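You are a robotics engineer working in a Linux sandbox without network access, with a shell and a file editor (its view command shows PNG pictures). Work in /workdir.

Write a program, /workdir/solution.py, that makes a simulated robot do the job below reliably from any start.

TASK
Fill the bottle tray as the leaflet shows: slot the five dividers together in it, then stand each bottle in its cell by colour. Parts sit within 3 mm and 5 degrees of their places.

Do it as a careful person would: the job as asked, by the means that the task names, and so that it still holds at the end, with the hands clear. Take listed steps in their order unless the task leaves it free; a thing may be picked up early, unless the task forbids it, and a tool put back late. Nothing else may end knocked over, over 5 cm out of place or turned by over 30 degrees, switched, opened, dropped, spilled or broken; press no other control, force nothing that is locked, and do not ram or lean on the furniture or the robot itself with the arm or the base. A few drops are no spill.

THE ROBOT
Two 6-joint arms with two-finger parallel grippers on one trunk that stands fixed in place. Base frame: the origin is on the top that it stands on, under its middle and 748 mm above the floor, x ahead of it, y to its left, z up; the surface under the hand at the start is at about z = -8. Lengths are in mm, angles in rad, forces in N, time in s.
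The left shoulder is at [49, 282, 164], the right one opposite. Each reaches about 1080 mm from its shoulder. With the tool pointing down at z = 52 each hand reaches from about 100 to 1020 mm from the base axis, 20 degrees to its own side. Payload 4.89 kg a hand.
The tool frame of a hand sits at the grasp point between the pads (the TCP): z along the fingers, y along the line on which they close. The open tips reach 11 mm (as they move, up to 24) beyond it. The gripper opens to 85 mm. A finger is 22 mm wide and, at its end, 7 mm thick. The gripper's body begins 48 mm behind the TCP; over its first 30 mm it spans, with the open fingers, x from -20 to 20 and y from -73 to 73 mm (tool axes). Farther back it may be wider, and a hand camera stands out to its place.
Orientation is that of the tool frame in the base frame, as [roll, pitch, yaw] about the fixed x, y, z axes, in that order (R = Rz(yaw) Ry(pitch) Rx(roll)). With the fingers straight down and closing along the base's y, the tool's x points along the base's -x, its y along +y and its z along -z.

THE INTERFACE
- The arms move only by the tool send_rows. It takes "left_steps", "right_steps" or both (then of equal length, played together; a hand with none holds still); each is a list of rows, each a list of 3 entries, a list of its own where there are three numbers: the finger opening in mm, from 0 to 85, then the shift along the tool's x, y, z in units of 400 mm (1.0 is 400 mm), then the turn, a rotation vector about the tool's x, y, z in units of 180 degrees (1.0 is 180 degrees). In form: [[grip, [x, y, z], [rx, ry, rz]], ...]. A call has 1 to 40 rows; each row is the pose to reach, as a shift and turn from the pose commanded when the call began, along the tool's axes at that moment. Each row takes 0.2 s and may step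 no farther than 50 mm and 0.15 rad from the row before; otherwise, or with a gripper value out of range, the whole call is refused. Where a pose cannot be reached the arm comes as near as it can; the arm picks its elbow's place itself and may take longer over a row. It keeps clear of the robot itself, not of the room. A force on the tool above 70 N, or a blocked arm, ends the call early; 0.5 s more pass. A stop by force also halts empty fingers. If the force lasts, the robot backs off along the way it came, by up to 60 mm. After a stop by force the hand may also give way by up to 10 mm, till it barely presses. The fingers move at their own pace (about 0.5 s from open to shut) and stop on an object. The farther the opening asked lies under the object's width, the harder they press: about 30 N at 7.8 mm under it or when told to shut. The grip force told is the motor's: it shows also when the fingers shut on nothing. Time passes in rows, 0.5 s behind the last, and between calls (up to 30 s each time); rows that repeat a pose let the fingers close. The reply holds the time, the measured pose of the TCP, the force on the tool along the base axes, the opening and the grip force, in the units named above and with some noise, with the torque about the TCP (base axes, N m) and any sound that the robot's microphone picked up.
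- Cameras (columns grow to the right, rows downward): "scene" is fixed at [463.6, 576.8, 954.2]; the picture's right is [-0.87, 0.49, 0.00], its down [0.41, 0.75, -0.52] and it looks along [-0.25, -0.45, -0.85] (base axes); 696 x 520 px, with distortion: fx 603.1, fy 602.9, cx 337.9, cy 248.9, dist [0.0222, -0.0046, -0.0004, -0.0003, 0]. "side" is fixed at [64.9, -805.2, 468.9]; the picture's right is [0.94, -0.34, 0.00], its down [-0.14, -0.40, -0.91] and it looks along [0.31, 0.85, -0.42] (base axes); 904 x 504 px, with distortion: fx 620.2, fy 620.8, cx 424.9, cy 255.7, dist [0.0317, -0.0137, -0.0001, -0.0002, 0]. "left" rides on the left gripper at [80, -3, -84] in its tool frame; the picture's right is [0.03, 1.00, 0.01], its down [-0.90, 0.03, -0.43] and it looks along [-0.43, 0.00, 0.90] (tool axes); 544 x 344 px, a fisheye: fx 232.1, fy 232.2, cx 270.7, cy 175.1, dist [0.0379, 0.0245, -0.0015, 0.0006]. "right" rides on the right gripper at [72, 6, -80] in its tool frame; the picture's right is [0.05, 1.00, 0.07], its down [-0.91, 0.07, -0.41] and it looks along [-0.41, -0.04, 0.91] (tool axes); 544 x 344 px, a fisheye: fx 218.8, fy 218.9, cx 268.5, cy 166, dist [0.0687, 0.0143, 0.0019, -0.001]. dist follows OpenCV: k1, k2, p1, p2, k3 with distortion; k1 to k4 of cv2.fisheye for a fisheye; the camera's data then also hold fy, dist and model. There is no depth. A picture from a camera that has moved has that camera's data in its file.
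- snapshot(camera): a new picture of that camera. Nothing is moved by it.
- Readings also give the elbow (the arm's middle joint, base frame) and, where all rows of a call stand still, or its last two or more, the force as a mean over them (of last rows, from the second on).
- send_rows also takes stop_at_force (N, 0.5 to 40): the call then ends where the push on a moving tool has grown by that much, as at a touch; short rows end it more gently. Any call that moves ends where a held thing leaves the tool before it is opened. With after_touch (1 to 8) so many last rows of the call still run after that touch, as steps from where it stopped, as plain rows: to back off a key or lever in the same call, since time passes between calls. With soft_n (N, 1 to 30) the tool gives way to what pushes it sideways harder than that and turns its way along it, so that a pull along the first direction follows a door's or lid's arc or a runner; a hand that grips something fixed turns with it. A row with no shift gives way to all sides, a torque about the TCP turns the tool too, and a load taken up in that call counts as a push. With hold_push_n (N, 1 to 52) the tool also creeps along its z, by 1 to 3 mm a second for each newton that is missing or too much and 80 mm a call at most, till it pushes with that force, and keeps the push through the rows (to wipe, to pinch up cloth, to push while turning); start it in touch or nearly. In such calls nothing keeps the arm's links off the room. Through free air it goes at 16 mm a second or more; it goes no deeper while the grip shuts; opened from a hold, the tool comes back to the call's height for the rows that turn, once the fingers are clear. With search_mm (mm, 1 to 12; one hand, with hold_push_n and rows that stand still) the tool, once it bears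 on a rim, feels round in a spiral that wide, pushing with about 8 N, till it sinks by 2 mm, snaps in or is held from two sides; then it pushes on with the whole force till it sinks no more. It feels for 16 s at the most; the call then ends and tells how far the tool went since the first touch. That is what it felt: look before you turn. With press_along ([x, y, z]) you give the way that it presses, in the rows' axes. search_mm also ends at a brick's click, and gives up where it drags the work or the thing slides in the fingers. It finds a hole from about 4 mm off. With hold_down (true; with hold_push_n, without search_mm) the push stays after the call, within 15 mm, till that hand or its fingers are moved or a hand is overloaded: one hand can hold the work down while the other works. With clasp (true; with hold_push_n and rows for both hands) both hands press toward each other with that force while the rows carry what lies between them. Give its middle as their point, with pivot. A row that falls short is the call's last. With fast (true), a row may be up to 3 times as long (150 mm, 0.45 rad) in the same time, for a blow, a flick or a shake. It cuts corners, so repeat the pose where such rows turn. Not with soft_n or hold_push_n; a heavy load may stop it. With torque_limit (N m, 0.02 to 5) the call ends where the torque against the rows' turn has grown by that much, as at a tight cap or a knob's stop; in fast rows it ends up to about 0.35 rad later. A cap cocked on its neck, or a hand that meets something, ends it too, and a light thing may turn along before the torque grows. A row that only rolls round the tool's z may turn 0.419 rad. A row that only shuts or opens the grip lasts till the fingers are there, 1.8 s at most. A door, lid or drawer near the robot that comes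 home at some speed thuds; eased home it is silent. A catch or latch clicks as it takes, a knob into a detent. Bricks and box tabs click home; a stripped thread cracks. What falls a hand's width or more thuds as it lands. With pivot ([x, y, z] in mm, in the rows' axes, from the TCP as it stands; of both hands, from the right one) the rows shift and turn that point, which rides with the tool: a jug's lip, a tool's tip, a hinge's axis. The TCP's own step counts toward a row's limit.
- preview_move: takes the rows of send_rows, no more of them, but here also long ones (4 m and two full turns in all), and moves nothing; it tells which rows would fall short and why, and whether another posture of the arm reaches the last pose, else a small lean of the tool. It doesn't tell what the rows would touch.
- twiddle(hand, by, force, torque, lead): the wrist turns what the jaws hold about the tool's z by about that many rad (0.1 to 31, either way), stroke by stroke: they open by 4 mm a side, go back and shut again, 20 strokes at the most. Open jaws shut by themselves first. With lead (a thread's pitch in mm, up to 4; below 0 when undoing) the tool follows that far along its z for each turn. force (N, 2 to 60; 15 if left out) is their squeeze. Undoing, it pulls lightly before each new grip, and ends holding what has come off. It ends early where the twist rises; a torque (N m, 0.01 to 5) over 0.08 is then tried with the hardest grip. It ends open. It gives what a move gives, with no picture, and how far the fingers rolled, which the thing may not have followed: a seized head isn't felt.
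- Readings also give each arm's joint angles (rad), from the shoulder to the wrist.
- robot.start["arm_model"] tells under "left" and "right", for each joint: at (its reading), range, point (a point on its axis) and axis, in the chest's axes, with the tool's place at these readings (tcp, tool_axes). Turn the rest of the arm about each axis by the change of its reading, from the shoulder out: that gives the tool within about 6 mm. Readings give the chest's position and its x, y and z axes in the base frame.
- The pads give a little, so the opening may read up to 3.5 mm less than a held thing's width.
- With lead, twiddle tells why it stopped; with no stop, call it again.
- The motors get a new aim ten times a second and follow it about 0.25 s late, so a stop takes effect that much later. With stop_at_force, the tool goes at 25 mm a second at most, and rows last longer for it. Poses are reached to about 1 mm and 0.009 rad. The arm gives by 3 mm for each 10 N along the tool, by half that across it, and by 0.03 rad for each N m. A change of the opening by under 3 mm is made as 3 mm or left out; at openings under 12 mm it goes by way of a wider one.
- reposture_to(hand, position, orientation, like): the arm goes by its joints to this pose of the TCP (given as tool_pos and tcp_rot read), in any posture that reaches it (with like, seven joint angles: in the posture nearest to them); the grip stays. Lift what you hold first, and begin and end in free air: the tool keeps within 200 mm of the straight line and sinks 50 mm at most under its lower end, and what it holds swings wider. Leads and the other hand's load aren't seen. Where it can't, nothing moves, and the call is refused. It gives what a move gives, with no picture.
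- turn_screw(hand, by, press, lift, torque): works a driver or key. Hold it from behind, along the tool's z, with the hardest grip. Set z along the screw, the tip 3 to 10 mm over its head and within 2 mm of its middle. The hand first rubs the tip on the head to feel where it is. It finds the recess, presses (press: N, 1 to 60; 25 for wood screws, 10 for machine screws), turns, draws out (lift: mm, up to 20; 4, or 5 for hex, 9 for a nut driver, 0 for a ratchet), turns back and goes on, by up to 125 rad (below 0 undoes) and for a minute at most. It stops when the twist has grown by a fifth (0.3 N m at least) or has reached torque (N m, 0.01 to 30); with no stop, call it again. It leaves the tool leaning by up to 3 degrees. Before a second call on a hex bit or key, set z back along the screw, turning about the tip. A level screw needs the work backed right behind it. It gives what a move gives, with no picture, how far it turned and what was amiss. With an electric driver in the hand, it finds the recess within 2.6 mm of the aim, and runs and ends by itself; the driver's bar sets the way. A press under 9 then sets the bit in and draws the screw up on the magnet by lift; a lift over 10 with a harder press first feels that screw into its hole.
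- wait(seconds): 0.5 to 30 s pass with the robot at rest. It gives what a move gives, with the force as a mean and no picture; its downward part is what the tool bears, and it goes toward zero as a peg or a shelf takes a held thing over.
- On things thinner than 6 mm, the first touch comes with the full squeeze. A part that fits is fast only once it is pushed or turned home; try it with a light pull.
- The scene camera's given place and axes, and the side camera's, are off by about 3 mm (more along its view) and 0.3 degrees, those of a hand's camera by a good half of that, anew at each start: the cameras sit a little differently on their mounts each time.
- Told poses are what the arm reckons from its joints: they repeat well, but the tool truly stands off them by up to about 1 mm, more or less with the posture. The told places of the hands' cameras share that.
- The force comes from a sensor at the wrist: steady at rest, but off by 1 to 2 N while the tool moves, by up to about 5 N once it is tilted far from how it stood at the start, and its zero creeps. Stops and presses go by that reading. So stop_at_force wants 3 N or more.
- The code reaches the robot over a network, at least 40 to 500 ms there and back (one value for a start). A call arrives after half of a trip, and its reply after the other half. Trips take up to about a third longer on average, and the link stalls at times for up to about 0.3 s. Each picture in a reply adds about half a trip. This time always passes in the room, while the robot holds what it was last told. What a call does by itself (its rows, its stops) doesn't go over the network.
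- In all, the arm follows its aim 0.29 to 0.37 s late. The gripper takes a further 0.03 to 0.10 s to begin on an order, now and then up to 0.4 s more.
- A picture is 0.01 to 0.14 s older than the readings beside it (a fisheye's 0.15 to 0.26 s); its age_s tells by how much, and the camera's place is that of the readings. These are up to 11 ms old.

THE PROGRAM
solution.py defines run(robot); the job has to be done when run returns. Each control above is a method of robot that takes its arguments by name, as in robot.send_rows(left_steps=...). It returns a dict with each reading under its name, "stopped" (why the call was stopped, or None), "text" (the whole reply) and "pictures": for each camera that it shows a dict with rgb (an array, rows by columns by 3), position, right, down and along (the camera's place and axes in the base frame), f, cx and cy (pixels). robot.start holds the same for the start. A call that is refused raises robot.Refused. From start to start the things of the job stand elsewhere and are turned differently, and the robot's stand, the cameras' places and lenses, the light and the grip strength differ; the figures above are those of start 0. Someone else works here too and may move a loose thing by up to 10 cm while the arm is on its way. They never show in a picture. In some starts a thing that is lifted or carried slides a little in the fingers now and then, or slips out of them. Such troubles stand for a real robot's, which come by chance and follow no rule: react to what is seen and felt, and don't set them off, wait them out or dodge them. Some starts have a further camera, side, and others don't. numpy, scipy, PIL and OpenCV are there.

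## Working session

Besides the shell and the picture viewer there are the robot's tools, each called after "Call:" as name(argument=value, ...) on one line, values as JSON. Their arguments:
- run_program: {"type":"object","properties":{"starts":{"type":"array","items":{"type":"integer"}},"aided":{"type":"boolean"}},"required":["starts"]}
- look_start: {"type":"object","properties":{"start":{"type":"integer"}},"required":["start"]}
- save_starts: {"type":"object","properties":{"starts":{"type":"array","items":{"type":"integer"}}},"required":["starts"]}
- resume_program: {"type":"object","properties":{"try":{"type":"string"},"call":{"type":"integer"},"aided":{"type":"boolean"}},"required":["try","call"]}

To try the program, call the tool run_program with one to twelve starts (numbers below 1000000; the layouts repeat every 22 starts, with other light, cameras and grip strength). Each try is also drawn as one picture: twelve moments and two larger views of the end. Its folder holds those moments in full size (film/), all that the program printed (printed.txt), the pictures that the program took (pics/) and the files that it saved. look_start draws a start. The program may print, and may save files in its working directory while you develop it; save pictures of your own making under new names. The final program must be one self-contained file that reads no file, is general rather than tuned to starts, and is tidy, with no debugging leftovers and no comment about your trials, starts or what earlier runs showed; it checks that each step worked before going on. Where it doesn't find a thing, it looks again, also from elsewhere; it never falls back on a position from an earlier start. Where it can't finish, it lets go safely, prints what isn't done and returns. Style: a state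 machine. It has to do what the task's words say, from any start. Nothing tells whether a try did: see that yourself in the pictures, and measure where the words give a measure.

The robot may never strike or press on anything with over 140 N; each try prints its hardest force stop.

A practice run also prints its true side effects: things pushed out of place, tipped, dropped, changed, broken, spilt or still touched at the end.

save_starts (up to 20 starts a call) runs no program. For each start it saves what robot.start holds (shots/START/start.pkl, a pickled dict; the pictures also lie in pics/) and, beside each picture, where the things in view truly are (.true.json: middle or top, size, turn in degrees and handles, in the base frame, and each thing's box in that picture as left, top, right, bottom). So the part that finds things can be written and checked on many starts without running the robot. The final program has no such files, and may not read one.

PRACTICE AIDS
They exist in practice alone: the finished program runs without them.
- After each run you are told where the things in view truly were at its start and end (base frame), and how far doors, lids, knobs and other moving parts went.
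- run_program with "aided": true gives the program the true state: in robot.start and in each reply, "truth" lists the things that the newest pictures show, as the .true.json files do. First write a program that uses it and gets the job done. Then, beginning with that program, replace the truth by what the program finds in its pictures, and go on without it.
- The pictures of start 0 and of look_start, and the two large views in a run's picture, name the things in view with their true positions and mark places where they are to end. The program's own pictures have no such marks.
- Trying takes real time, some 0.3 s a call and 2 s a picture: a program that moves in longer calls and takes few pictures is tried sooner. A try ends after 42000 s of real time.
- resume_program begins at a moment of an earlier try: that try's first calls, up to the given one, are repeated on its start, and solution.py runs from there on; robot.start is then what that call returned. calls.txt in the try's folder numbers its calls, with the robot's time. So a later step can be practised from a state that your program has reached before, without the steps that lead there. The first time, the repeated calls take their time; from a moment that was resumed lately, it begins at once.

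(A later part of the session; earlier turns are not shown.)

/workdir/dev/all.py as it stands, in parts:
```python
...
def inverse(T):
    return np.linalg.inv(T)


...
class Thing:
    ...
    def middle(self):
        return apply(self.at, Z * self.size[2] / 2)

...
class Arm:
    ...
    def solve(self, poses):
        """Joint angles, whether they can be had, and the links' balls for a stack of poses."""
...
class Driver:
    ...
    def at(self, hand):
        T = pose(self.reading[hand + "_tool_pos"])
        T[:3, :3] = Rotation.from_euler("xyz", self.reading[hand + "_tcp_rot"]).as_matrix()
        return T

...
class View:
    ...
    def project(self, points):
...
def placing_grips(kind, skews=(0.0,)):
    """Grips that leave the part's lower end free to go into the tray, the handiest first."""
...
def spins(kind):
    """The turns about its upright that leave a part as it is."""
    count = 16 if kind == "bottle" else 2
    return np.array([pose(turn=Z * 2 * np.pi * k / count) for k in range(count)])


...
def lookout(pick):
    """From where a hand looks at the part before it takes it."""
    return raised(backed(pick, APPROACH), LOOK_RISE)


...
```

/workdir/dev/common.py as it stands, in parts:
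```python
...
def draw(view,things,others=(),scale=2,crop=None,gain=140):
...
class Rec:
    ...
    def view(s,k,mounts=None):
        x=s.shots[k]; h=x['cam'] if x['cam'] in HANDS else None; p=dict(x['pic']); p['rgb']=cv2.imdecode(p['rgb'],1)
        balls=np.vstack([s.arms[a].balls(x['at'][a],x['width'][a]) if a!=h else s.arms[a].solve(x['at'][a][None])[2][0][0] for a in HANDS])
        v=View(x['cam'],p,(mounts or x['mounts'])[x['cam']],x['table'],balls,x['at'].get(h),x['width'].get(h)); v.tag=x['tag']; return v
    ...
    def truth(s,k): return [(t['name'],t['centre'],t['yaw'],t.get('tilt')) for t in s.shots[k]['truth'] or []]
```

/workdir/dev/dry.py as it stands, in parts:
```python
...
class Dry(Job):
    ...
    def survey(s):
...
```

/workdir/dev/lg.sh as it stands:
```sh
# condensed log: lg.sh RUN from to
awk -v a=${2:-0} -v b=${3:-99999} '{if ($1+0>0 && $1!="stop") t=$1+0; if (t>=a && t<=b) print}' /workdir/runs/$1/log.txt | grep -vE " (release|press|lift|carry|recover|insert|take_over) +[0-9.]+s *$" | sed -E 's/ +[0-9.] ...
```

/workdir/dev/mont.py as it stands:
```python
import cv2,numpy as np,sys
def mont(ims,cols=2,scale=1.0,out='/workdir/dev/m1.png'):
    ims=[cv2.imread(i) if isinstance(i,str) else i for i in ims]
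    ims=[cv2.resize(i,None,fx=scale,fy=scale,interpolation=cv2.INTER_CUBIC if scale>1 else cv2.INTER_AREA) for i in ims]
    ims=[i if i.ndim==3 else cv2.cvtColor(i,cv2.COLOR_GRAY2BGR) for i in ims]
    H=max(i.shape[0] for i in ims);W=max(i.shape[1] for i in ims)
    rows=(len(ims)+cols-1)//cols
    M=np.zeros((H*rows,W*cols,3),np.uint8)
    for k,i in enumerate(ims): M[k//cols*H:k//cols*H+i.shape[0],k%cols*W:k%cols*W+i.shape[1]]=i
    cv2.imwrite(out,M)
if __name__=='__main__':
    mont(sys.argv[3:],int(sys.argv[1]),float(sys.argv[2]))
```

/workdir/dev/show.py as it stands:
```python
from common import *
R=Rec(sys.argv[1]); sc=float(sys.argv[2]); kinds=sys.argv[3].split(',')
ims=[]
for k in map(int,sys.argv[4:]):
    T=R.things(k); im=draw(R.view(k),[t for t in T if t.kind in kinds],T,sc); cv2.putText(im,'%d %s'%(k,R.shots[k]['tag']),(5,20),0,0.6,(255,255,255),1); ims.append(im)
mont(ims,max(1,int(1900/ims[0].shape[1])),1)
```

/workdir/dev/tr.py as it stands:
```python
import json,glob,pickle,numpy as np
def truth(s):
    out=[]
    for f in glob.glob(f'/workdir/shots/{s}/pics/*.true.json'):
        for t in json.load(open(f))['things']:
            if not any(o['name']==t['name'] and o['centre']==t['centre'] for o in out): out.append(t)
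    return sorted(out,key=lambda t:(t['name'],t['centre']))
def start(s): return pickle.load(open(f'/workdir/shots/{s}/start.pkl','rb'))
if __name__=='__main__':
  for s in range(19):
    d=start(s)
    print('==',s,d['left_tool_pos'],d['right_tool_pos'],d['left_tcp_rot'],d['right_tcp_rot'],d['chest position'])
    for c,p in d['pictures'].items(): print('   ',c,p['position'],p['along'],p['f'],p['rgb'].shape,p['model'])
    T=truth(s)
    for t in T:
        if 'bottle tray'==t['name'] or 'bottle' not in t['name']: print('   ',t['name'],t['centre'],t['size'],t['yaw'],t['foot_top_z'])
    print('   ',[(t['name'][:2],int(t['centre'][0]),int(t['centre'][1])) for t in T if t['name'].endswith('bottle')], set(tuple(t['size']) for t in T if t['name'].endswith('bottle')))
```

```bash
cd /workdir/dev && sh lg.sh 017_start9 0 430 | grep -v " w 0.0 the force"; echo =======; sh lg.sh 017_start31 0 420 | grep -v " w 0.0 the force" | head -90
```

```text
no side camera
inject {}
 21 0 survey miss [] []
 44 6 calibrate miss [] []
 44 9 choose long at [ 319.5 1360. 26.1] by left w4 p[48. 46.] dir[-0.3 -0. -1. ] cost 22.7 skew0.2 
 stop PREVIEW left [ 305.6 1074.8 166.2] [ 265.2 1349.9 111.5] 33 left hand would fall short: row 28, 29, 30, 31, 32, 33 (row 28: joint 3 at its end (1 is at the shoulder
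 44 9 approach 
 44 9 choose long at [ 319.5 1360. 26.1] by left w4 p[-48. 46.] dir[ 0.3 -0. -1. ] cost 36.1 skew0.2 
 52 9 approach err[-0.2 1.2 -3.9] tilt 0.0/0 0.91/0.86/195 d[ 0.3 0.2 0. -0. -0. 0.1]
 stop left [ 265.2 1349.8 88.9] F [-0.5 -0.8 0.6] w 20.4 [] short 0.4
 stop left [ 266. 1350.4 88.6] F [-0.2 -0.7 0.2] w 20.4 [] short 0.1
 stop left [ 265.2 1350. 88.4] F [-0.4 -0.5 0.5] w 20.4 [] short -0.1
 stop left [ 267.5 1356.4 60.5] F [-0.5 -0.7 1. ] w 20.4 the force [] short 3.3
 stop left [ 267.8 1355.2 61. ] F [-1.2 -0.5 1.6] w 20.4 [] short 0.4
 stop left [ 267.6 1355.1 60.6] F [-1.6 -0.6 2.1] w 20.4 [] short -0.0
 stop left [ 267.8 1356.4 60.8] F [-1.1 -0.4 2.7] w 20.4 [] short 0.2
 stop left [ 267.3 1355.1 60.8] F [-1.5 -1.4 3.1] w 4.4 [] short 0.2
 64 10 grasp 
 stop left [ 262.6 1342.9 142.9] F [-0.1 -0.5 -0.2] w 4.0 [] short -1.2
 72 10 align err[ 0.5 0.6 -1.8] tilt 0.1/1 0.92/0.99/294 d[ 0.1 0.4 0.4 -0.2 -0.1 -0.1] n6 - 
 stop left [ 261.9 1034.5 55.7] F [-0.4 -0.6 1.1] w 4.0 the force [] short 6.4
 88 14 check off [ 0.4 -0.3] 0.98/0.91/124 true err[ 0.3 0.5 -2.8] tilt 0.0/0
 88 15 choose short at [ 322.7 1287.5 34.1] by left w4 p[20. 58.] dir[-0.3 -0. -1. ] cost 9.7 
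 stop PREVIEW left [ 261.9 1034.5 129. ] [ 298.9 1286.8 124.5] 33 left hand would fall short: row 27, 28, 29, 30, 31, 32, 33 (row 27: joint 6 at its end (1 is at the shou
 88 15 approach 
 88 15 choose short at [ 322.7 1287.5 34.1] by left w4 p[20. 58.] dir[ 0.5 -0. -0.9] cost 20.6 
 93 15 approach err[ 9.7 -4.5 -3.9] tilt 0.0/0 0.29/0.00/45 d[ 0.2 0.7 -0. -0. -0. -0. ]
 stop PREVIEW left [ 335.9 1287.8 178.1] [ 253.8 1291.7 188.3] 28 left hand would fall short: row 27, 28 (row 27: joint 3 at its end (1 is at the shoulder); short by 4.0 
 110 16 search miss [] []
 110 20 examine miss [] []
 110 20 choose short at [ 312.4 1291.6 35.2] by left w4 p[-20. 58.] dir[ 0.3 -0. -1. ] cost 22.6 
 115 20 approach err[ 0.4 -0.3 -2.8] tilt 0.0/0 1.00/0.99/69 d[ 0.9 -0.1 0. -0. 0. -0.2]
 125 21 grasp 
 134 21 align err[ 1. -1.8 -5.9] tilt 0.7/2 0.96/0.99/81 d[ 0.3 -0.1 -0.8 0. -0.6 -0.1] n6 - 
 157 25 check off [-0.5 -0.3] 1.00/0.99/77 true err[ 0.9 -1.3 -2.8] tilt 0.0/1
 157 26 choose short at [ 309.4 1327.4 35.2] by left w4 p[-20. 58.] dir[ 0.5 -0. -0.9] cost 33.5 
 162 26 approach err[ 1.2 0.5 -2.8] tilt 0.0/0 1.00/0.99/62 d[ 0.8 -0.1 -0. -0. 0. 0. ]
 171 27 grasp 
 180 27 align err[ 1.8 -2.7 -5. ] tilt 0.3/1 0.99/0.98/68 d[ 0.1 -0.3 0.5 -0. 0.5 -0. ] n6 - 
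 202 31 check off [-0.2 -0.5] 1.00/0.99/74 true err[ 0.9 -1.1 -2.8] tilt 0.0/0
 202 32 choose short at [ 295.4 1397.8 35.2] by left w4 p[20. 58.] dir[ 0.7 -0. -0.7] cost 21.3 skew0.2 
 208 32 approach err[ 1.8 0.8 -2.8] tilt 0.0/0 0.88/0.98/51 d[ 0.4 -0.1 -0. 0. 0. -0.2]
 stop left [ 300.6 1390.7 97.8] F [-0.8 -1.3 -0.7] w 20.0 [] short 0.2
 stop left [ 300.5 1390.7 98.2] F [-0.6 -1.5 -0.3] w 20.0 [] short 0.6
 stop left [ 300.2 1390.7 96.5] F [-1. -1.6 -0.5] w 20.0 [] short -1.1
 stop left [ 301.7 1390.3 97.6] F [-1. -1.6 -0.5] w 20.0 [] short -0.0
 stop left [ 307.5 1397.9 67. ] F [-0.6 -1.5 -0.3] w 20.0 [] short -0.1
 stop left [ 308. 1396.8 69.5] F [ 1.7 -1. 3.3] w 4.4 [] short 2.4
 218 33 grasp 
 stop left [ 295.4 1382.9 149.2] F [-0.5 -1.8 -0.7] w 4.0 [] short 0.0
 227 33 align err[ 1.5 -1.7 -3.1] tilt 0.7/0 0.98/0.98/55 d[ 0.1 -0. -0.8 -0. 0.5 -0. ] n6 - 
 stop left [ 289.8 1048.7 63.8] F [-1. -0.5 -2.4] w 4.0 the force [] short 5.1
 249 37 check off [-0.3 0.1] 0.72/0.97/68 true err[ 1.5 -1.7 -2.8] tilt 0.0/0
 249 38 choose short at [ 291.7 1433.7 35.2] by left w4 p[20. 58.] dir[-0.5 -0. -0.9] cost 14.9 skew0.4 
 259 38 approach err[ 4.7 -10.3 -2.8] tilt 0.0/0 0.10/0.36/92 d[-0.1 1. 0. 0. -0. -0.4]
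 272 39 search miss [('short', None)] [] leads [([ 286.5, 1444.6, 35.7])]
 284 43 examine miss [] []
 284 45 examine miss [] []
 284 45 choose short at [ 286.4 1444.5 35.6] by left w4 p[-20. 58.] dir[ 0.5 -0. -0.9] cost 32.6 skew0.4 
 295 45 approach err[ 0.8 1.5 -2.3] tilt 0.9/0 0.91/1.00/81 d[-1.6 -0.7 -0. -0. -0. 0.2]
 stop left [ 256.2 1421.3 96.7] F [-0.6 -0.8 0.8] w 24.4 [] short -0.1
 stop left [ 256.7 1422.7 96. ] F [-0.3 -0.8 0.1] w 24.4 [] short -0.8
 stop left [ 256.4 1421.3 96.8] F [-0.2 -0.9 0.6] w 24.4 [] short -0.0
 stop left [ 257.1 1422.1 96.9] F [-0.6 -0.7 0.2] w 24.4 [] short 0.1
 stop left [ 262.1 1434.2 69.1] F [-0.5 -0.2 0.4] w 24.4 [] short 0.6
 stop left [ 261.1 1431.1 73.1] F [-1.3 4.1 7.6] w 11.2 [] short 4.6
 304 46 grasp 
 stop left [ 250.5 1408. 146.2] F [-0.4 -0.6 0.1] w 4.0 [] short 0.1
 314 46 align err[ 1.6 -2.4 -5.6] tilt 0.5/0 0.97/0.99/72 d[ 0.4 0.1 -1. -0. -0.1 0. ] n6 - 
 stop left [ 227.6 1042.5 104.5] F [-0.9 -0.3 -0.7] w 4.0 the force [] short 40.9
 323 50 align err[ 2. -2.5 -5.2] tilt 0.4/1 0.95/0.98/61 d[-0. 0.1 -0.1 -0. 0.1 0. ] n3 - 
 343 52 check off [-0.1 -1.2] 1.00/0.99/74 true err[ 1.1 -0.9 -2.8] tilt 0.0/1
 343 53 choose blue bottle at [160.8 676.5 43.1] by left w24 p[ 0. 96.] dir[ 0. -0. -1.] cost 0.1 
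 348 53 approach err[ 0.3 0.6 -3.9] tilt 0.0/0 0.78/0.81/74 d[-0.5 0.1 0. -0. -0. 0. ]
 358 54 grasp 
 366 54 align err[-0.6 -0.4 -3.1] tilt 0.4/0 0.88/0.99/108 d[-0.1 -0. -0.5 0.1 -0. -0. ] n6 - 
 stop left [ 282. 1026.3 104.3] F [-0.1 1.1 0.2] w 24.0 the force [] short 5.1
 382 58 check off [-1.4 0.2] 0.86/0.82/57 true err[-1.7 -1.1 -2.8] tilt 0.0/0
 382 59 choose white bottle at [252.6 684.9 43.1] by left w24 p[ 0. 96.] dir[ 0. -0. -1.] cost 0.1 
 386 59 approach err[ 0.2 1.2 -3.9] tilt 0.0/0 0.93/0.87/70 d[-0.4 0.3 0. -0. -0. 0. ]
 396 60 grasp 
 404 60 align err[ 0.4 0.8 -3.6] tilt 0.3/1 0.91/0.99/106 d[ 0.2 0.2 -0.6 0.2 -0.1 0. ] n6 - 
 stop left [247. 992.2 104.4] F [-0.5 1.2 0.8] w 23.2 the force [] short 5.1
 420 64 check off [-0.5 -1.5] 0.79/0.83/67 true err[ 0.7 -1.2 -2.8] tilt 0.0/0
 420 65 choose yellow bottle at [271. 762.8 43.1] by left w24 p[ 0. 96.] dir[ 0. -0. -1.] cost 0.1 
 424 65 approach err[-0.2 0.3 -3.9] tilt 0.0/0 0.85/0.89/72 d[-0.2 -0.5 0. -0. 0. 0. ]
=======
no side camera
inject {}
 18 0 survey miss [] []
 39 6 calibrate miss [] []
 39 9 choose long at [ 320.9 1359.8 29.5] by left w4 p[48. 46.] dir[-0.3 -0. -1. ] cost 23.0 skew0.2 
 stop PREVIEW left [ 306.5 1075.2 169.6] [ 266.6 1349.7 114.8] 33 left hand would fall short: row 28, 29, 30, 31, 32, 33 (row 28: joint 3 at its end (1 is at the shoulder
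 39 9 approach 
 39 9 choose long at [ 320.9 1359.8 29.5] by left w4 p[-48. 46.] dir[ 0.3 -0. -1. ] cost 36.4 skew0.2 
 46 9 approach err[ 0.8 0.9 -2.5] tilt 0.0/0 0.95/0.75/173 d[-0.1 0.1 0. -0. 0. -0. ]
 stop left [ 266.1 1349.7 91.3] F [0.2 0.9 0.6] w 20.4 [] short -0.5
 stop left [ 266.4 1350.3 91.8] F [-0.1 1.6 0.8] w 20.4 [] short -0.0
 stop left [ 266.7 1349.4 92.2] F [-0.5 0.9 0.6] w 20.4 [] short 0.4
 stop left [ 266. 1350.4 92. ] F [1. 0.8 1.3] w 20.4 [] short 0.2
 stop left [ 268.4 1356.3 63.7] F [-2.5 0.4 5. ] w 20.4 [] short 3.1
 stop left [ 267.9 1355.2 62.4] F [-1.4 0.4 4. ] w 4.4 [] short 1.8
 54 10 grasp 
 stop left [ 263.2 1343.1 143.4] F [0.3 0.4 1. ] w 4.0 [] short -0.7
 61 10 align err[ 0.7 -0.2 -1. ] tilt 0.2/2 0.96/0.99/275 d[ 0.6 0.6 -1.2 -0.1 0. -0. ] n6 - 
 stop left [ 262.1 1033.5 59. ] F [0.2 1.6 1.9] w 4.0 the force [] short 5.4
 74 14 check off [ 0.3 -0.6] 1.00/1.00/115 true err[ 1.2 -0. -0.1] tilt 0.0/0
 74 15 choose short at [ 323.5 1286.8 37.5] by left w4 p[20. 58.] dir[-0.3 -0. -1. ] cost 9.7 
 stop PREVIEW left [ 262.1 1033.5 134.5] [ 299.7 1286.2 127.8] 33 left hand would fall short: row 27, 28, 29, 30, 31, 32, 33 (row 27: joint 6 at its end (1 is at the shou
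 74 15 approach 
 74 15 choose short at [ 323.5 1286.8 37.5] by left w4 p[20. 58.] dir[ 0.5 -0. -0.9] cost 20.6 
 77 15 approach err[ -4.5 -43.2 -2.5] tilt 0.0/1 0.25/0.00/60 d[ 0.1 -1.6 0. -0. -0. -0.5]
 95 16 search miss [('short', None)] [] leads [([ 399.1, 1305.2, 44.3])]
 112 21 examine miss [] [('short', ([ 399.2, 1305.7, 45. ]), 'err[ 0.2 0.7 -2. ] tilt 89.8/90')]
 112 25 examine miss [] [('short', ([ 399.2, 1305.7, 45. ]), '')]
 112 25 choose short at [ 399.2 1305.7 45. ] by left w4 p[36. 58.] dir[-0.7 0. 0.7] cost 72.0 RELAY 
 126 25 approach err[1.1 0.6 0.3] tilt 89.0/90 0.94/0.99/65 d[-2.3 -0.2 1. -0.1 -0.7 -0.8]
 134 26 grasp 
 149 26 hand_over short at [341.3 1.6 248.2] by right w4 p[36. 12.] dir[-0.7 0. 0.7] cost 90.0 RELAY err[ 0.3 0.6 -1.8] tilt 179.4/179 0.89/0.84/111 d[ 1.6 0.4 0.6 -0.2 0
 157 28 grasp 
 178 28 hand_over short at [341.1 2.7 253. ] by left w4 p[20. 58.] dir[ 0. -0. -1.] cost 2.4 err[1.1 3.7 6. ] tilt 65.8/66 0.90/0.99/103 d[-4. -0.2 3. -0.9 1.5 -0.8]
 187 30 grasp 
 200 30 align err[ 1. -0.1 2.7] tilt 1.1/3 0.88/1.00/113 d[-0.7 -0.1 -0.6 0.1 0.7 -0.2] n6 - 
 stop left [ 263.8 1004.4 78.6] F [-1.1 1.3 1.9] w 4.0 the force [] short 10.2
 219 34 check off [-0.4 0.8] 0.86/0.99/72 true err[ 0.1 -0.6 -0.1] tilt 0.0/0
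 219 35 choose short at [ 328.5 1330.5 39.9] by left w4 p[20. 58.] dir[ 0.7 -0. -0.7] cost 20.9 
 224 35 approach err[ 0.6 0.4 -0.1] tilt 0.0/1 1.00/0.98/50 d[ 0.1 -0.1 -0. -0. 0. -0.3]
 231 36 grasp 
 239 36 align err[ 1.5 -0.6 -3.5] tilt 0.4/0 1.00/0.99/27 d[ 0.9 0.2 -2.3 -0. 0.3 -0.1] n6 - 
 258 40 check off [-0.5 0.3] 0.74/0.99/74 true err[ 0.4 -0.3 -0.1] tilt 0.0/1
 258 41 choose short at [ 294.3 1398.5 39.9] by left w4 p[-20. 58.] dir[ 0.7 -0. -0.7] cost 32.6 skew0.2 
 265 41 approach err[-0.2 0.5 -0.1] tilt 0.0/0 0.94/0.98/83 d[ 0.3 -1.1 0. 0. -0. 0.3]
 stop left [ 260.7 1383.6 102.4] F [1.5 1.4 2.5] w 20.4 [] short 0.0
 stop left [ 259.7 1383.1 102.4] F [0.7 0.9 2.4] w 20.4 [] short 0.0
 stop left [ 260.8 1383.7 102.4] F [0.3 1.1 2.3] w 20.4 [] short 0.0
 stop left [ 259.8 1383. 102.1] F [0.8 0.7 2.8] w 20.4 [] short -0.3
 stop left [ 265.7 1390.3 71.1] F [1.5 0.9 1.8] w 20.4 [] short -0.7
 stop left [ 265.6 1388.7 74.8] F [ 1.2 -0.1 8.4] w 5.2 [] short 3.0
 273 42 grasp 
 stop left [ 253.9 1375.2 153.4] F [0.9 1.7 0.7] w 4.0 [] short -0.5
 283 42 align err[ 3.7 -3.7 -7.8] tilt 2.1/4 1.00/0.98/61 d[ 1.8 -0.5 -1.6 -1.7 1. -0.2] n9 - 
 stop left [ 290.1 1113.9 108.1] F [ 1.2 -0.3 2.3] w 4.0 the force [] short 39.2
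 290 48 align err[ 3.8 -4. -8.3] tilt 0.6/3 0.99/0.97/66 d[ 0.1 0.1 -0.6 -0.4 -0.1 0.2] n3 - 
 stop left [ 291.1 1115.9 107.9] F [ 1.1 -0.4 0.4] w 4.0 the force [] short 37.6
 296 50 align err[ 3.1 -4.7 -7.4] tilt 0.3/3 1.00/0.98/41 d[-0.3 -0.2 0. 0. -0.2 0. ] n3 - 
 stop left [ 293.5 1115.9 107.9] F [0.6 0.1 5.1] w 4.0 the force [] short 38.0
 301 52 align err[ 3.2 -4.4 -7.2] tilt 0.5/3 1.00/0.98/43 d[-0. -0.1 0.1 0. -0.3 -0. ] n3 - 
 stop left [ 292.5 1118.6 107.8] F [ 1.1 -0.2 2.1] w 4.0 the force [] short 38.3
 307 54 align err[ 3.6 -4.2 -7.6] tilt 0.2/4 1.00/0.98/38 d[ 0. 0.5 -0. -0. -0.1 0.1] n3 - 
 stop left [ 294.5 1121.9 107.7] F [ 1.2 -0.7 1.4] w 4.0 the force [] short 36.9
 312 56 align err[ 3.5 -3.8 -8.3] tilt 0.1/4 1.00/0.98/38 d[-0.2 -0.3 -0.3 0. -0.1 -0. ] n3 - 
 stop left [ 293.7 1122.6 107.4] F [ 1.5 -0.2 2. ] w 4.0 the force [] short 36.1
 318 58 align err[ 3.6 -3.8 -7.2] tilt 0.4/4 1.00/0.98/41 d[ 0.2 -0. 0.2 0. -0.3 -0. ] n3 - 
 stop left [ 297. 1122.9 107.3] F [ 1.3 -0.4 0.8] w 4.0 the force [] short 36.8
 325 60 align err[ 4.1 -4.1 -7.9] tilt 0.6/4 1.00/0.98/40 d[-0.2 -0.1 0.2 0. -0.2 0. ] n6 - 
 stop left [ 294.2 1130.1 107.3] F [1.3 0.1 1.1] w 4.0 the force [] short 35.6
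 332 64 align err[ 3.8 -4.7 -8.6] tilt 0.2/5 1.00/0.98/38 d[ 0.3 -0. 0.1 0. -0.1 0. ] n6 - 
 stop left [ 297.9 1136.4 107. ] F [ 1.4 -0.4 1.4] w 4.0 the force [] short 35.5
 337 68 align err[ 4.3 -4.5 -8.8] tilt 0.6/5 0.99/0.98/37 d[-0.1 -0.3 -0.4 0. 0.2 -0. ] n3 - 
 stop left [ 296.2 1136.8 107.2] F [ 1.1 -0.7 2.4] w 4.0 the force [] short 35.2
 353 70 check off [-0.5 -1.8] 0.74/0.00/69 true err[ 1.2 0.3 -28.1] tilt 0.0/17
 353 71 choose short at [ 288.6 1432.9 39.9] by left w4 p[20. 58.] dir[-0.5 -0. -0.9] cost 14.8 skew0.4 
 364 71 approach err[ 3.6 -13.1 -0.1] tilt 0.0/5 0.09/0.32/101 d[-1.4 2.2 0. 0. 0. -0.6]
 375 72 search miss [('short', None)] [] leads [([ 285.6, 1446.1, 39.3])]
 385 76 examine miss [] [('short', ([ 285.6, 1445.3, 40.9]), 'err[ 0.6 -0.7 0.9] tilt 4.2/5')]
 385 78 examine miss [] [('short', ([ 285.6, 1445.3, 40.9]), '')]
 385 78 choose 
 385 78 drag 
 394 78 search miss [('short', None)] [] leads [([ 285.6, 1445.9, 40.7])]
 402 81 examine miss [] [('short', ([ 285.7, 1446. , 39.9]), 'err[ 0.7 -0. -0.1] tilt 4.6/5')]
 402 83 examine miss [] [('short', ([ 285.7, 1446. , 39.9]), '')]
 402 83 choose 
 402 83 drag 
 410 83 search miss [('short', None)] [] leads [([ 285.6, 1445.8, 40.3])]
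 418 86 examine miss [] [('short', ([ 285.6, 1445.2, 40.2]), 'err[ 0.6 -0.8 0.2] tilt 3.9/5')]
 418 88 examine miss [] [('short', ([ 285.6, 1445.2, 40.2]), '')]
 418 88 choose 
```

```bash
cd /workdir/dev && sh lg.sh 017_start33 250 620 | grep -vE " w 0.0 the force|examine miss \[\] \[\]|''\)\]" | head -48; echo =======; sh lg.sh 017_start47 180 330 | grep -vE " w 0.0 the force|''\)\]" | head -30; grep -h PREVIEW ../runs/017_start{33,47}/log.txt | cut -c1-260 | head -5; grep -E " (5[0-9])\.[0-9]" ../runs/017_start31/calls.txt
```

```text
 267 42 examine miss [] [('short', ([224.1, 202.5, 57.1]), 'err[ 0.1 -0.5 -0.9] tilt 9.5/10')]
 267 46 choose short at [224.1 202.5 57.1] by left w4 p[20. 58.] dir[ 0. -0. -1.] cost 5.2 
 271 46 approach err[-0.5 -1.4 0.7] tilt 9.4/10 0.96/0.80/57 d[-1. 0.2 1.5 -0.1 0.5 0.1]
 285 47 grasp 
 stop PREVIEW left [220. 179.4 149. ] [241.5 196.4 211.3] 30 left hand would fall short: row 26, 27, 28, 29, 30 (row 26: joint 6 at its end (1 is at the shoulder); short 
 301 47 search miss [('short', None)] [] leads [([222.1, 205.1, 57.3])]
 stop PREVIEW left [214.8 154.7 211.3] [230.9 210.3 190.9] 34 left hand would fall short: row 26, 27, 28, 29, 30, 31, 32, 33, 34 (row 26: joint 6 at its end (1 is at the 
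 322 52 examine miss [('short', None)] [('short', ([221.9, 205. , 57.1]), 'err[-0.1 -0. -0.9] tilt 9.8/10')]
 322 56 choose 
 stop PREVIEW left [222.1 194.9 190.9] [258.8 202.8 252.4] 35 left hand would fall short: row 26, 27, 28, 29, 30, 31, 32, 33, 34, 35 (row 26: joint 6 at its end (1 is at 
 367 56 search miss [('short', None)] [('short', ([222.2, 205.2, 57.4]), 'err[ 0.2 0.2 -0.6] tilt 9.5/10')] leads [([243.7, 225.5, 38.4]), ([327.2, 53.2, 54.6]), ([288.8,
 402 69 examine miss [] [('short', ([222.2, 205.2, 57.4]), 'err[ 0.2 0.2 -0.6] tilt 9.5/10'), ('short', ([243.3, 225.5, 39.4]), 'err[ 0.3 0.5 -0.6] tilt 5.0/5')] leads [(
 402 74 choose short at [222.2 205.2 57.4] by left w4 p[20. 58.] dir[ 0. -0. -1.] cost 11.4 
 stop PREVIEW left [248.9 216.7 172. ] [243.4 213.9 147.4] 35 left hand would fall short: row 25, 26, 27, 28, 29, 30, 31, 32, 33, 34, 35 (row 25: joint 6 at its end (1 is
 402 74 approach 
 402 74 choose short at [222.2 205.2 57.4] by right w4 p[20. 58.] dir[ 0. -0. -1.] cost 19.1 
 413 74 approach err[ 0. -0.9 0. ] tilt 8.7/10 0.85/0.99/91 d[-1. -0.5 0.7 -0.9 0.8 -0.1]
 428 75 grasp 
 452 75 search miss [('short', None)] [('short', ([243.4, 225.9, 38.7]), 'err[ 0.4 0.9 -1.3] tilt 4.7/5')] leads [([222. , 205.5, 56.9])]
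 stop PREVIEW left [212.7 156.8 211.3] [230.9 210.6 190.5] 34 left hand would fall short: row 26, 27, 28, 29, 30, 31, 32, 33, 34 (row 26: joint 6 at its end (1 is at the 
 473 81 examine miss [] [('short', ([243.4, 225.9, 38.7]), 'err[ 0.4 0.9 -1.3] tilt 4.7/5'), ('short', ([221.7, 205.1, 57.3]), 'err[-0.3 0.1 -0.7] tilt 10.1/10')]
 473 85 choose short at [221.7 205.1 57.3] by left w4 p[-20. 58.] dir[ 0.3 -0. -1. ] cost 24.8 
 478 85 approach err[ 0.1 0.4 -0.4] tilt 10.1/10 1.00/0.99/54 d[ 0.5 -0. 0.2 0. -0.2 0.1]
 493 86 grasp 
 stop PREVIEW left [247.6 218.7 146.9] [266.9 232.9 211.3] 31 left hand would fall short: row 27, 28, 29, 30, 31 (row 27: joint 6 at its end (1 is at the shoulder); short
 509 86 search miss [('short', None)] [('short', ([241.9, 226.4, 41.1]), 'err[ 0.9 -0.6 1.1] tilt 5.5/5')] leads [([221.1, 206.4, 57. ])]
 stop PREVIEW left [254.6 194.4 211.3] [229.9 211.5 190.7] 38 left hand would fall short: row 26, 27, 28, 29, 30, 31, 32, 33, 34, 35, 36, 37, 38 (row 26: joint 6 at its e
 stop PREVIEW left [254.6 194.4 211.3] [221.1 216.6 190.7] 30 left hand would fall short: row 26, 27, 28, 29, 30 (row 26: joint 6 at its end (1 is at the shoulder); short
 527 91 examine miss [] [('short', ([241.9, 226.4, 41.1]), 'err[ 0.9 -0.6 1.1] tilt 5.5/5'), ('short', ([221.2, 206.6, 57.3]), 'err[ 0.2 -0.4 -0.7] tilt 8.4/9')]
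 527 94 choose short at [221.2 206.6 57.3] by left w4 p[-32. 58.] dir[ 0. -0. -1.] cost 31.5 
 stop PREVIEW left [221.1 196.1 190.7] [209.6 175.1 147.4] 31 left hand would fall short: row 25, 26, 27, 28, 29, 30, 31 (row 25: joint 6 at its end (1 is at the shoulder
 527 94 approach 
 527 94 choose short at [221.2 206.6 57.3] by right w4 p[20. 58.] dir[ 0.3 -0. -1. ] cost 36.5 
 stop PREVIEW right [ 362.6 -234.3 420. ] [237.4 211.7 146.9] 35 right hand would fall short: row 27, 28, 29, 30, 31, 32, 33, 34, 35 (row 27: joint 6 at its end (1 is at 
 534 94 approach 
 534 94 choose short at [221.2 206.6 57.3] by left w4 p[20. 58.] dir[-0.7 -0. -0.7] cost 41.4 
 539 94 approach err[ 0.5 -0.1 0.1] tilt 8.5/9 0.95/0.86/55 d[-0.5 -0.1 0.8 -0.1 -1. -0.2]
 553 95 grasp 
 stop PREVIEW left [208.1 174. 144.4] [232.9 194.4 211.3] 36 left hand would fall short: row 32, 33, 34, 35, 36 (row 32: joint 6 at its end (1 is at the shoulder); short 
 570 95 search miss [('short', None)] [('short', ([240.2, 228.2, 47.1]), 'err[ 2.2 -0.8 7.1] tilt 5.8/5')] leads [([217.6, 208.7, 57.1])]
 stop PREVIEW left [206.2 152.7 211.3] [226.4 213.8 190.7] 34 left hand would fall short: row 26, 27, 28, 29, 30, 31, 32, 33, 34 (row 26: joint 6 at its end (1 is at the 
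 590 100 examine miss [] [('short', ([240.2, 228.2, 47.1]), 'err[ 2.2 -0.8 7.1] tilt 5.8/5'), ('short', ([217.6, 208.4, 56.8]), 'err[-0.4 -0.6 -1.2] tilt 8.1/8')]
 590 104 choose short at [217.6 208.4 56.8] by left w4 p[20. 58.] dir[ 0. -0. -1.] cost 45.1 
 stop PREVIEW left [217.6 198.4 190.7] [237.5 218.3 147. ] 32 left hand would fall short: row 26, 27, 28, 29, 30, 31, 32 (row 26: joint 6 at its end (1 is at the shoulder
 590 104 approach 
 590 104 choose short at [217.6 208.4 56.8] by right w4 p[-32. 58.] dir[ 0. -0. -1.] cost 48.7 
 stop PREVIEW right [ 362.6 -234.3 420. ] [205.5 177.3 147.1] 34 right hand would fall short: row 26, 27, 28, 29, 30, 31, 32, 33, 34 (row 26: joint 6 at its end (1 is at 
 601 104 approach 
=======
 181 30 grasp 
 196 30 align err[-0.4 0.1 -1.9] tilt 0.6/1 0.86/0.81/138 d[ 0.5 0.1 -0. -0.1 0.2 0. ] n6 W 
 stop right [334.4 24. 70.4] F [-0.4 0.1 1. ] w 4.0 the forc [] short 5.3
 218 34 check off [-0.2 0.5] 1.00/0.99/72 true err[-0.5 -1. -1.3] tilt 0.0/1
 218 35 choose short at [227.5 283.6 38.5] by left w4 p[20. 58.] dir[ 0. -0. -1.] cost 3.8 
 227 35 approach err[-0.6 0.2 -1.5] tilt 0.0/0 0.96/0.72/80 d[ 1.1 -0.1 0. 0. 0. -0.3]
 236 36 grasp 
 stop left [243.5 297.9 160. ] F [ 0.2 -0.1 0.3] w 0.0 INJECTED: the held thing left the tool [] short 0.5
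 274 36 search miss [] []
 274 42 examine miss [] []
 274 42 choose short at [229.1 286.5 38.7] by left w4 p[20. 58.] dir[ 0. -0. -1.] cost 3.8 
 286 42 approach err[-0.8 -0.2 -1.3] tilt 0.0/1 0.95/0.72/57 d[-1.2 0.2 0. -0. -0. -0.2]
 295 43 grasp 
 stop left [261.9 142.7 190.6] F [-0.3 0.6 0.3] w 0.0 INJECTED: the held thing left the tool [] short 30.0
 321 43 search miss [('short', None)] [] leads [([193.7, 208.4, 14.4])]
 stop PREVIEW left [260.6 114.1 210.4] [202.5 213.5 148.1] 34 left hand would fall short: row 26, 27, 28, 29, 30, 31, 32, 33, 34 (row 26: joint 6 at its end (1 is at the 
      stop PREVIEW left [250.  116.6 211.3] [232.8 207.8 190.7] 34 left hand would fall short: row 26, 27, 28, 29, 30, 31, 32, 33, 34 (row 26: joint 6 at its end (1 is at the shoulder); short by 1.0 mm and 1.955 rad; another posture of the arm reaches the last
      stop PREVIEW left [220.  179.4 149. ] [241.5 196.4 211.3] 30 left hand would fall short: row 26, 27, 28, 29, 30 (row 26: joint 6 at its end (1 is at the shoulder); short by 2.0 mm and 1.274 rad; another posture of the arm reaches the last pose)
      stop PREVIEW left [214.8 154.7 211.3] [230.9 210.3 190.9] 34 left hand would fall short: row 26, 27, 28, 29, 30, 31, 32, 33, 34 (row 26: joint 6 at its end (1 is at the shoulder); short by 1.0 mm and 1.955 rad; another posture of the arm reaches the last
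      stop PREVIEW left [222.1 194.9 190.9] [258.8 202.8 252.4] 35 left hand would fall short: row 26, 27, 28, 29, 30, 31, 32, 33, 34, 35 (row 26: joint 6 at its end (1 is at the shoulder); short by 1.0 mm and 1.955 rad; another posture of the arm reaches the 
      stop PREVIEW left [248.9 216.7 172. ] [243.4 213.9 147.4] 35 left hand would fall short: row 25, 26, 27, 28, 29, 30, 31, 32, 33, 34, 35 (row 25: joint 6 at its end (1 is at the shoulder); short by 1.0 mm and 2.548 rad; another posture of the arm reaches 
36 50.6 s send_rows
37 53.0 s send_rows
38 54.1 s send_rows
39 56.2 s send_rows
40 56.3 s preview_move
41 59.0 s send_rows
42 59.1 s snapshot
43 59.2 s snapshot
```

```bash
cd /workdir/dev && python show.py 017_start33 1.15 short 46 54 74 && cp m1.png m2.png && python - <<'E'
from common import *
R=Rec('017_start33')
for k in (46,54,74): print([t[1:] for t in R.truth(k) if 'short' in t[0]])
R=Rec('017_start31'); ims=[draw(R.view(k),[],scale=1.15) for k in (9,15)]
v=R.view(11); im=draw(v,[],scale=2); c=(v.project(np.array([[320,1340,30.]]))[0]*2).astype(int); ims.append(im[c[1]-200:c[1]+195,max(c[0]-310,0):c[0]+310])
mont(ims,3); a,b=cv2.imread('m2.png'),cv2.imread('m1.png'); mont([a,b],1)
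E
sh lg.sh 017_start33 620 820 | grep -vE " w 0.0 the force|examine miss \[\] \[\]|''\)\]|PREVIEW" | cut -c1-130
```

```text
[([327.0, 27.0, 36.0], -82.0, 1), ([224.0, 203.0, 58.0], -129.0, 10), ([251.0, 217.0, 40.0], -137.0, 3), ([275.0, 192.0, 40.0], -137.0, 0)]
[([327.0, 27.0, 36.0], -82.0, 1), ([222.0, 205.0, 58.0], -128.0, 10), ([243.0, 225.0, 40.0], -128.0, 5), ([271.0, 206.0, 40.0], -128.0, 0)]
[([327.0, 27.0, 36.0], -82.0, 1), ([222.0, 205.0, 58.0], -128.0, 10), ([243.0, 225.0, 40.0], -128.0, 5), ([271.0, 206.0, 40.0], -128.0, 0)]
 625 105 grasp 
 643 105 search miss [('short', None)] [('short', ([236.3, 229.7, 41.4]), 'err[ 0.3 -1.3 1.4] tilt 5.4/5')] leads [([214.3, 211.6,
 664 111 examine miss [] [('short', ([236.3, 229.7, 41.4]), 'err[ 0.3 -1.3 1.4] tilt 5.4/5'), ('short', ([214. , 211.3, 57.4]), 'e
 664 115 choose short at [214. 211.3 57.4] by right w4 p[-20. 58.] dir[ 0.3 -0. -1. ] cost 44.3 
 675 115 approach err[ 0.8 -1. -0.1] tilt 4.1/5 0.99/0.99/80 d[ 0.2 -0.8 0.5 -1. -0.5 0.1]
 stop right [229.8 229.8 101.3] F [ 0. -0.3 2.2] w 16.4 the force [] short 7.7
 686 116 grasp 
 700 116 align err[ 0.5 -0.2 -0.1] tilt 0.5/1 0.85/0.92/136 d[-0.1 -0. -0.8 -0.3 0.2 -0.1] n6 W 
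 stop right [275.1 45.7 80.8] F [ 0.9 -0.1 1.6] w 4.0 the forc [] short 6.3
 stop right [283.7 19.6 97.1] F [-0.1 0.4 2.1] w 0.0 the forc [] short 10.6
 720 120 check off [0.1 0. ] 1.00/0.99/77 true err[-0.5 0.5 -0.5] tilt 0.0/0
 720 121 choose short at [237.1 229.7 40.8] by left w4 p[32. 58.] dir[ 0. -0. -1.] cost 26.0 
 729 121 approach err[-1. -1.5 1.3] tilt 5.5/5 0.90/0.78/77 d[ 1.6 -0.1 0.4 -1.7 0.2 0.3]
 737 122 grasp 
 748 122 align err[ 0.1 0.3 -0.7] tilt 0.3/0 0.83/0.64/133 d[ 0.4 -0.2 0. 0. -0. 0.3] n6 W 
 stop left [226.5 44.2 72.3] F [ 1.2 -0.5 0.7] w 4.0 the force [] short 5.7
 768 126 check off [-1.4 0. ] 0.92/0.74/72 true err[-0.5 0.7 -0.5] tilt 0.0/0
 768 127 choose short at [264.1 210.3 39.5] by left w4 p[20. 58.] dir[-0.3 -0. -1. ] cost 15.9 
 774 127 approach err[-0.4 -0.1 -0.5] tilt 0.0/0 0.94/0.99/94 d[ 0.1 0.8 0. 0. 0. -0.2]
 783 128 grasp 
 794 128 align err[-0.2 -0.2 -0.2] tilt 0.7/0 0.86/0.71/142 d[-0.3 -0.1 0.5 -0.1 -1.1 0.3] n6 W 
 stop left [179.5 30.5 71.2] F [ 1. -0.5 0.7] w 4.0 the force [] short 6.4
 813 132 check off [-0.1 -0. ] 1.00/0.99/67 true err[ 0.2 -0.3 -0.5] tilt 0.0/0
 816 133 finish 
```

View /workdir/dev/m1.png

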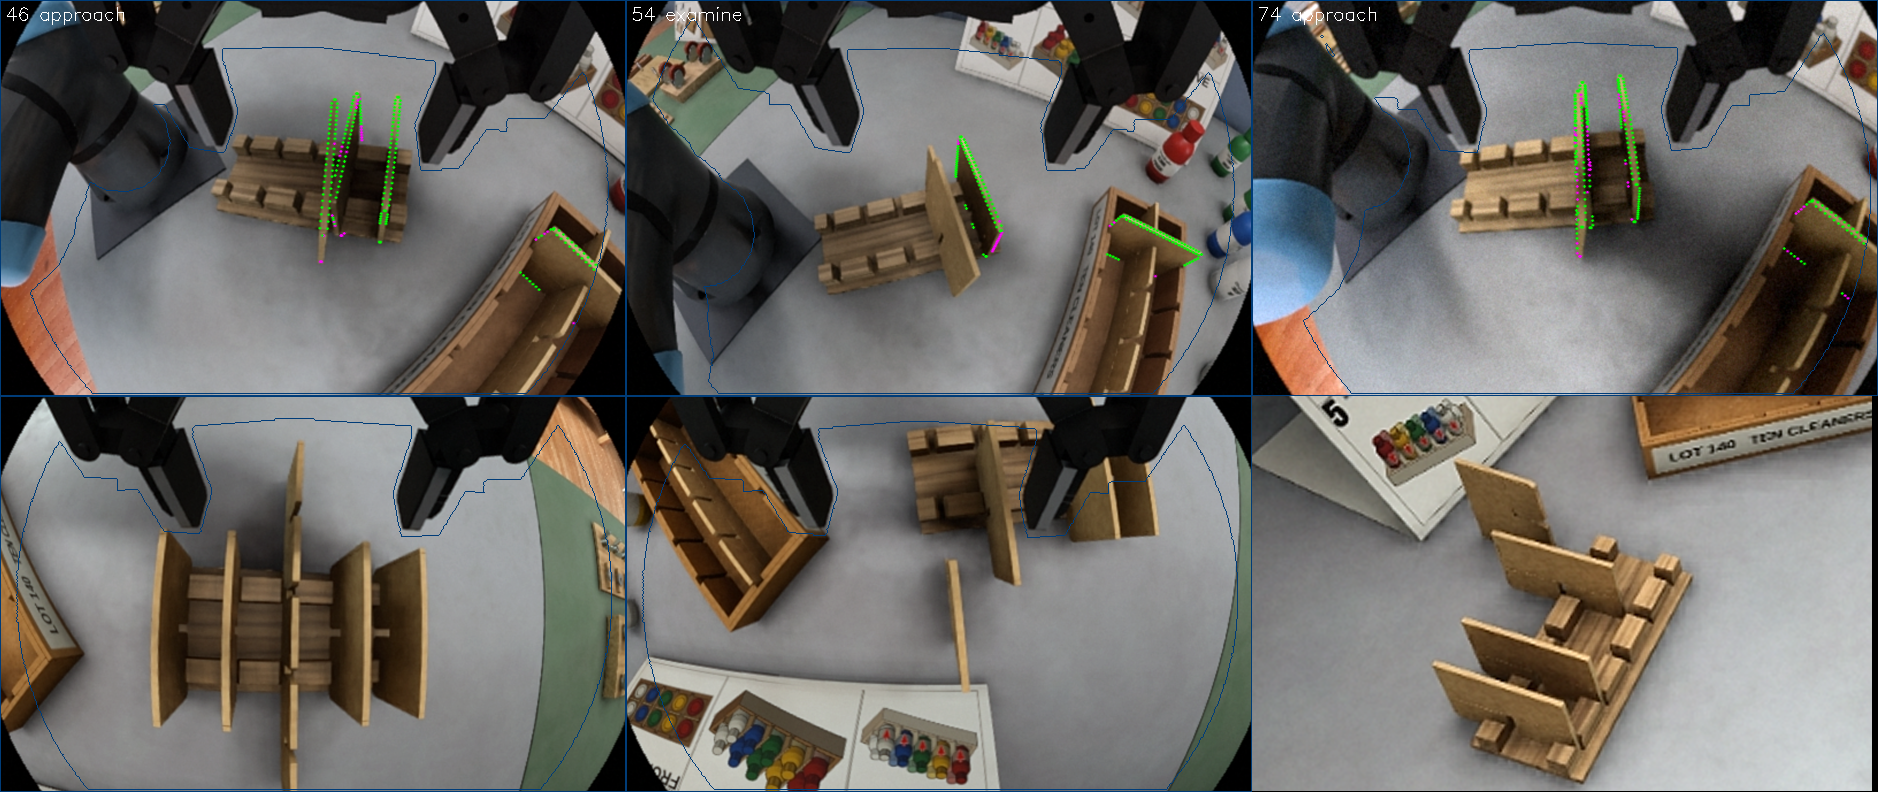

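```bash
cd /workdir/dev && cat > t_skew.py <<'E'
from dry import *
j=Dry(9); j.survey(); b=j.bench; arm=j.hands.arms['left']
for p in sorted([p for p in b.loose if p.kind!='bottle'],key=lambda p:p.middle[1]):
    out=[]
    for rise in (0,55,85,115):
        for sk in np.arange(0,0.7,0.02):
            ok=[]
            for g in placing_grips(p.kind,(sk,-sk)):
                P=p.at@spins(p.kind)@g.taking; held=P@inverse(g.tool); Q=P.copy(); Q[:,:3,3]+=p.at[:3,3]-held[:,:3,3]+rise*held[:,:3,2]
                if (arm.solve(P)[1]&arm.solve(Q)[1]&(arm.solve(lookout(P))[1]|(rise==0))).any(): ok.append((g.point[0],round(float(np.arcsin(g.tool[0,2])),2)))
            if ok: out.append('%d: %.2f %s'%(rise,sk,ok[0])); break
    print(p.kind,p.middle,out)
E
python t_skew.py | sed 's/np.float64//g'
```

```text
short [ 321. 1287.   38.] ['0: 0.00 ((20.0), 0.0)', '55: 0.00 ((20.0), 0.3)', '85: 0.00 ((20.0), 0.3)', '115: 0.00 ((20.0), -0.3)']
short [ 320. 1323.   38.] ['0: 0.00 ((20.0), 0.55)', '55: 0.00 ((20.0), 0.8)', '85: 0.00 ((20.0), 0.8)', '115: 0.02 ((20.0), 0.8)']
long [ 320. 1359.   30.] ['0: 0.10 ((48.0), -0.8)', '55: 0.12 ((0.0), 0.8)', '85: 0.12 ((0.0), 0.8)', '115: 0.12 ((0.0), 0.8)']
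short [ 319. 1395.   38.] ['0: 0.28 ((32.0), -0.55)', '55: 0.28 ((32.0), -0.55)', '85: 0.28 ((32.0), -0.55)', '115: 0.28 ((32.0), -0.55)']
short [ 318. 1431.   38.] ['0: 0.50 ((32.0), -0.3)', '55: 0.50 ((32.0), -0.3)', '85: 0.50 ((32.0), -0.3)', '115: 0.50 ((32.0), -0.3)']
```

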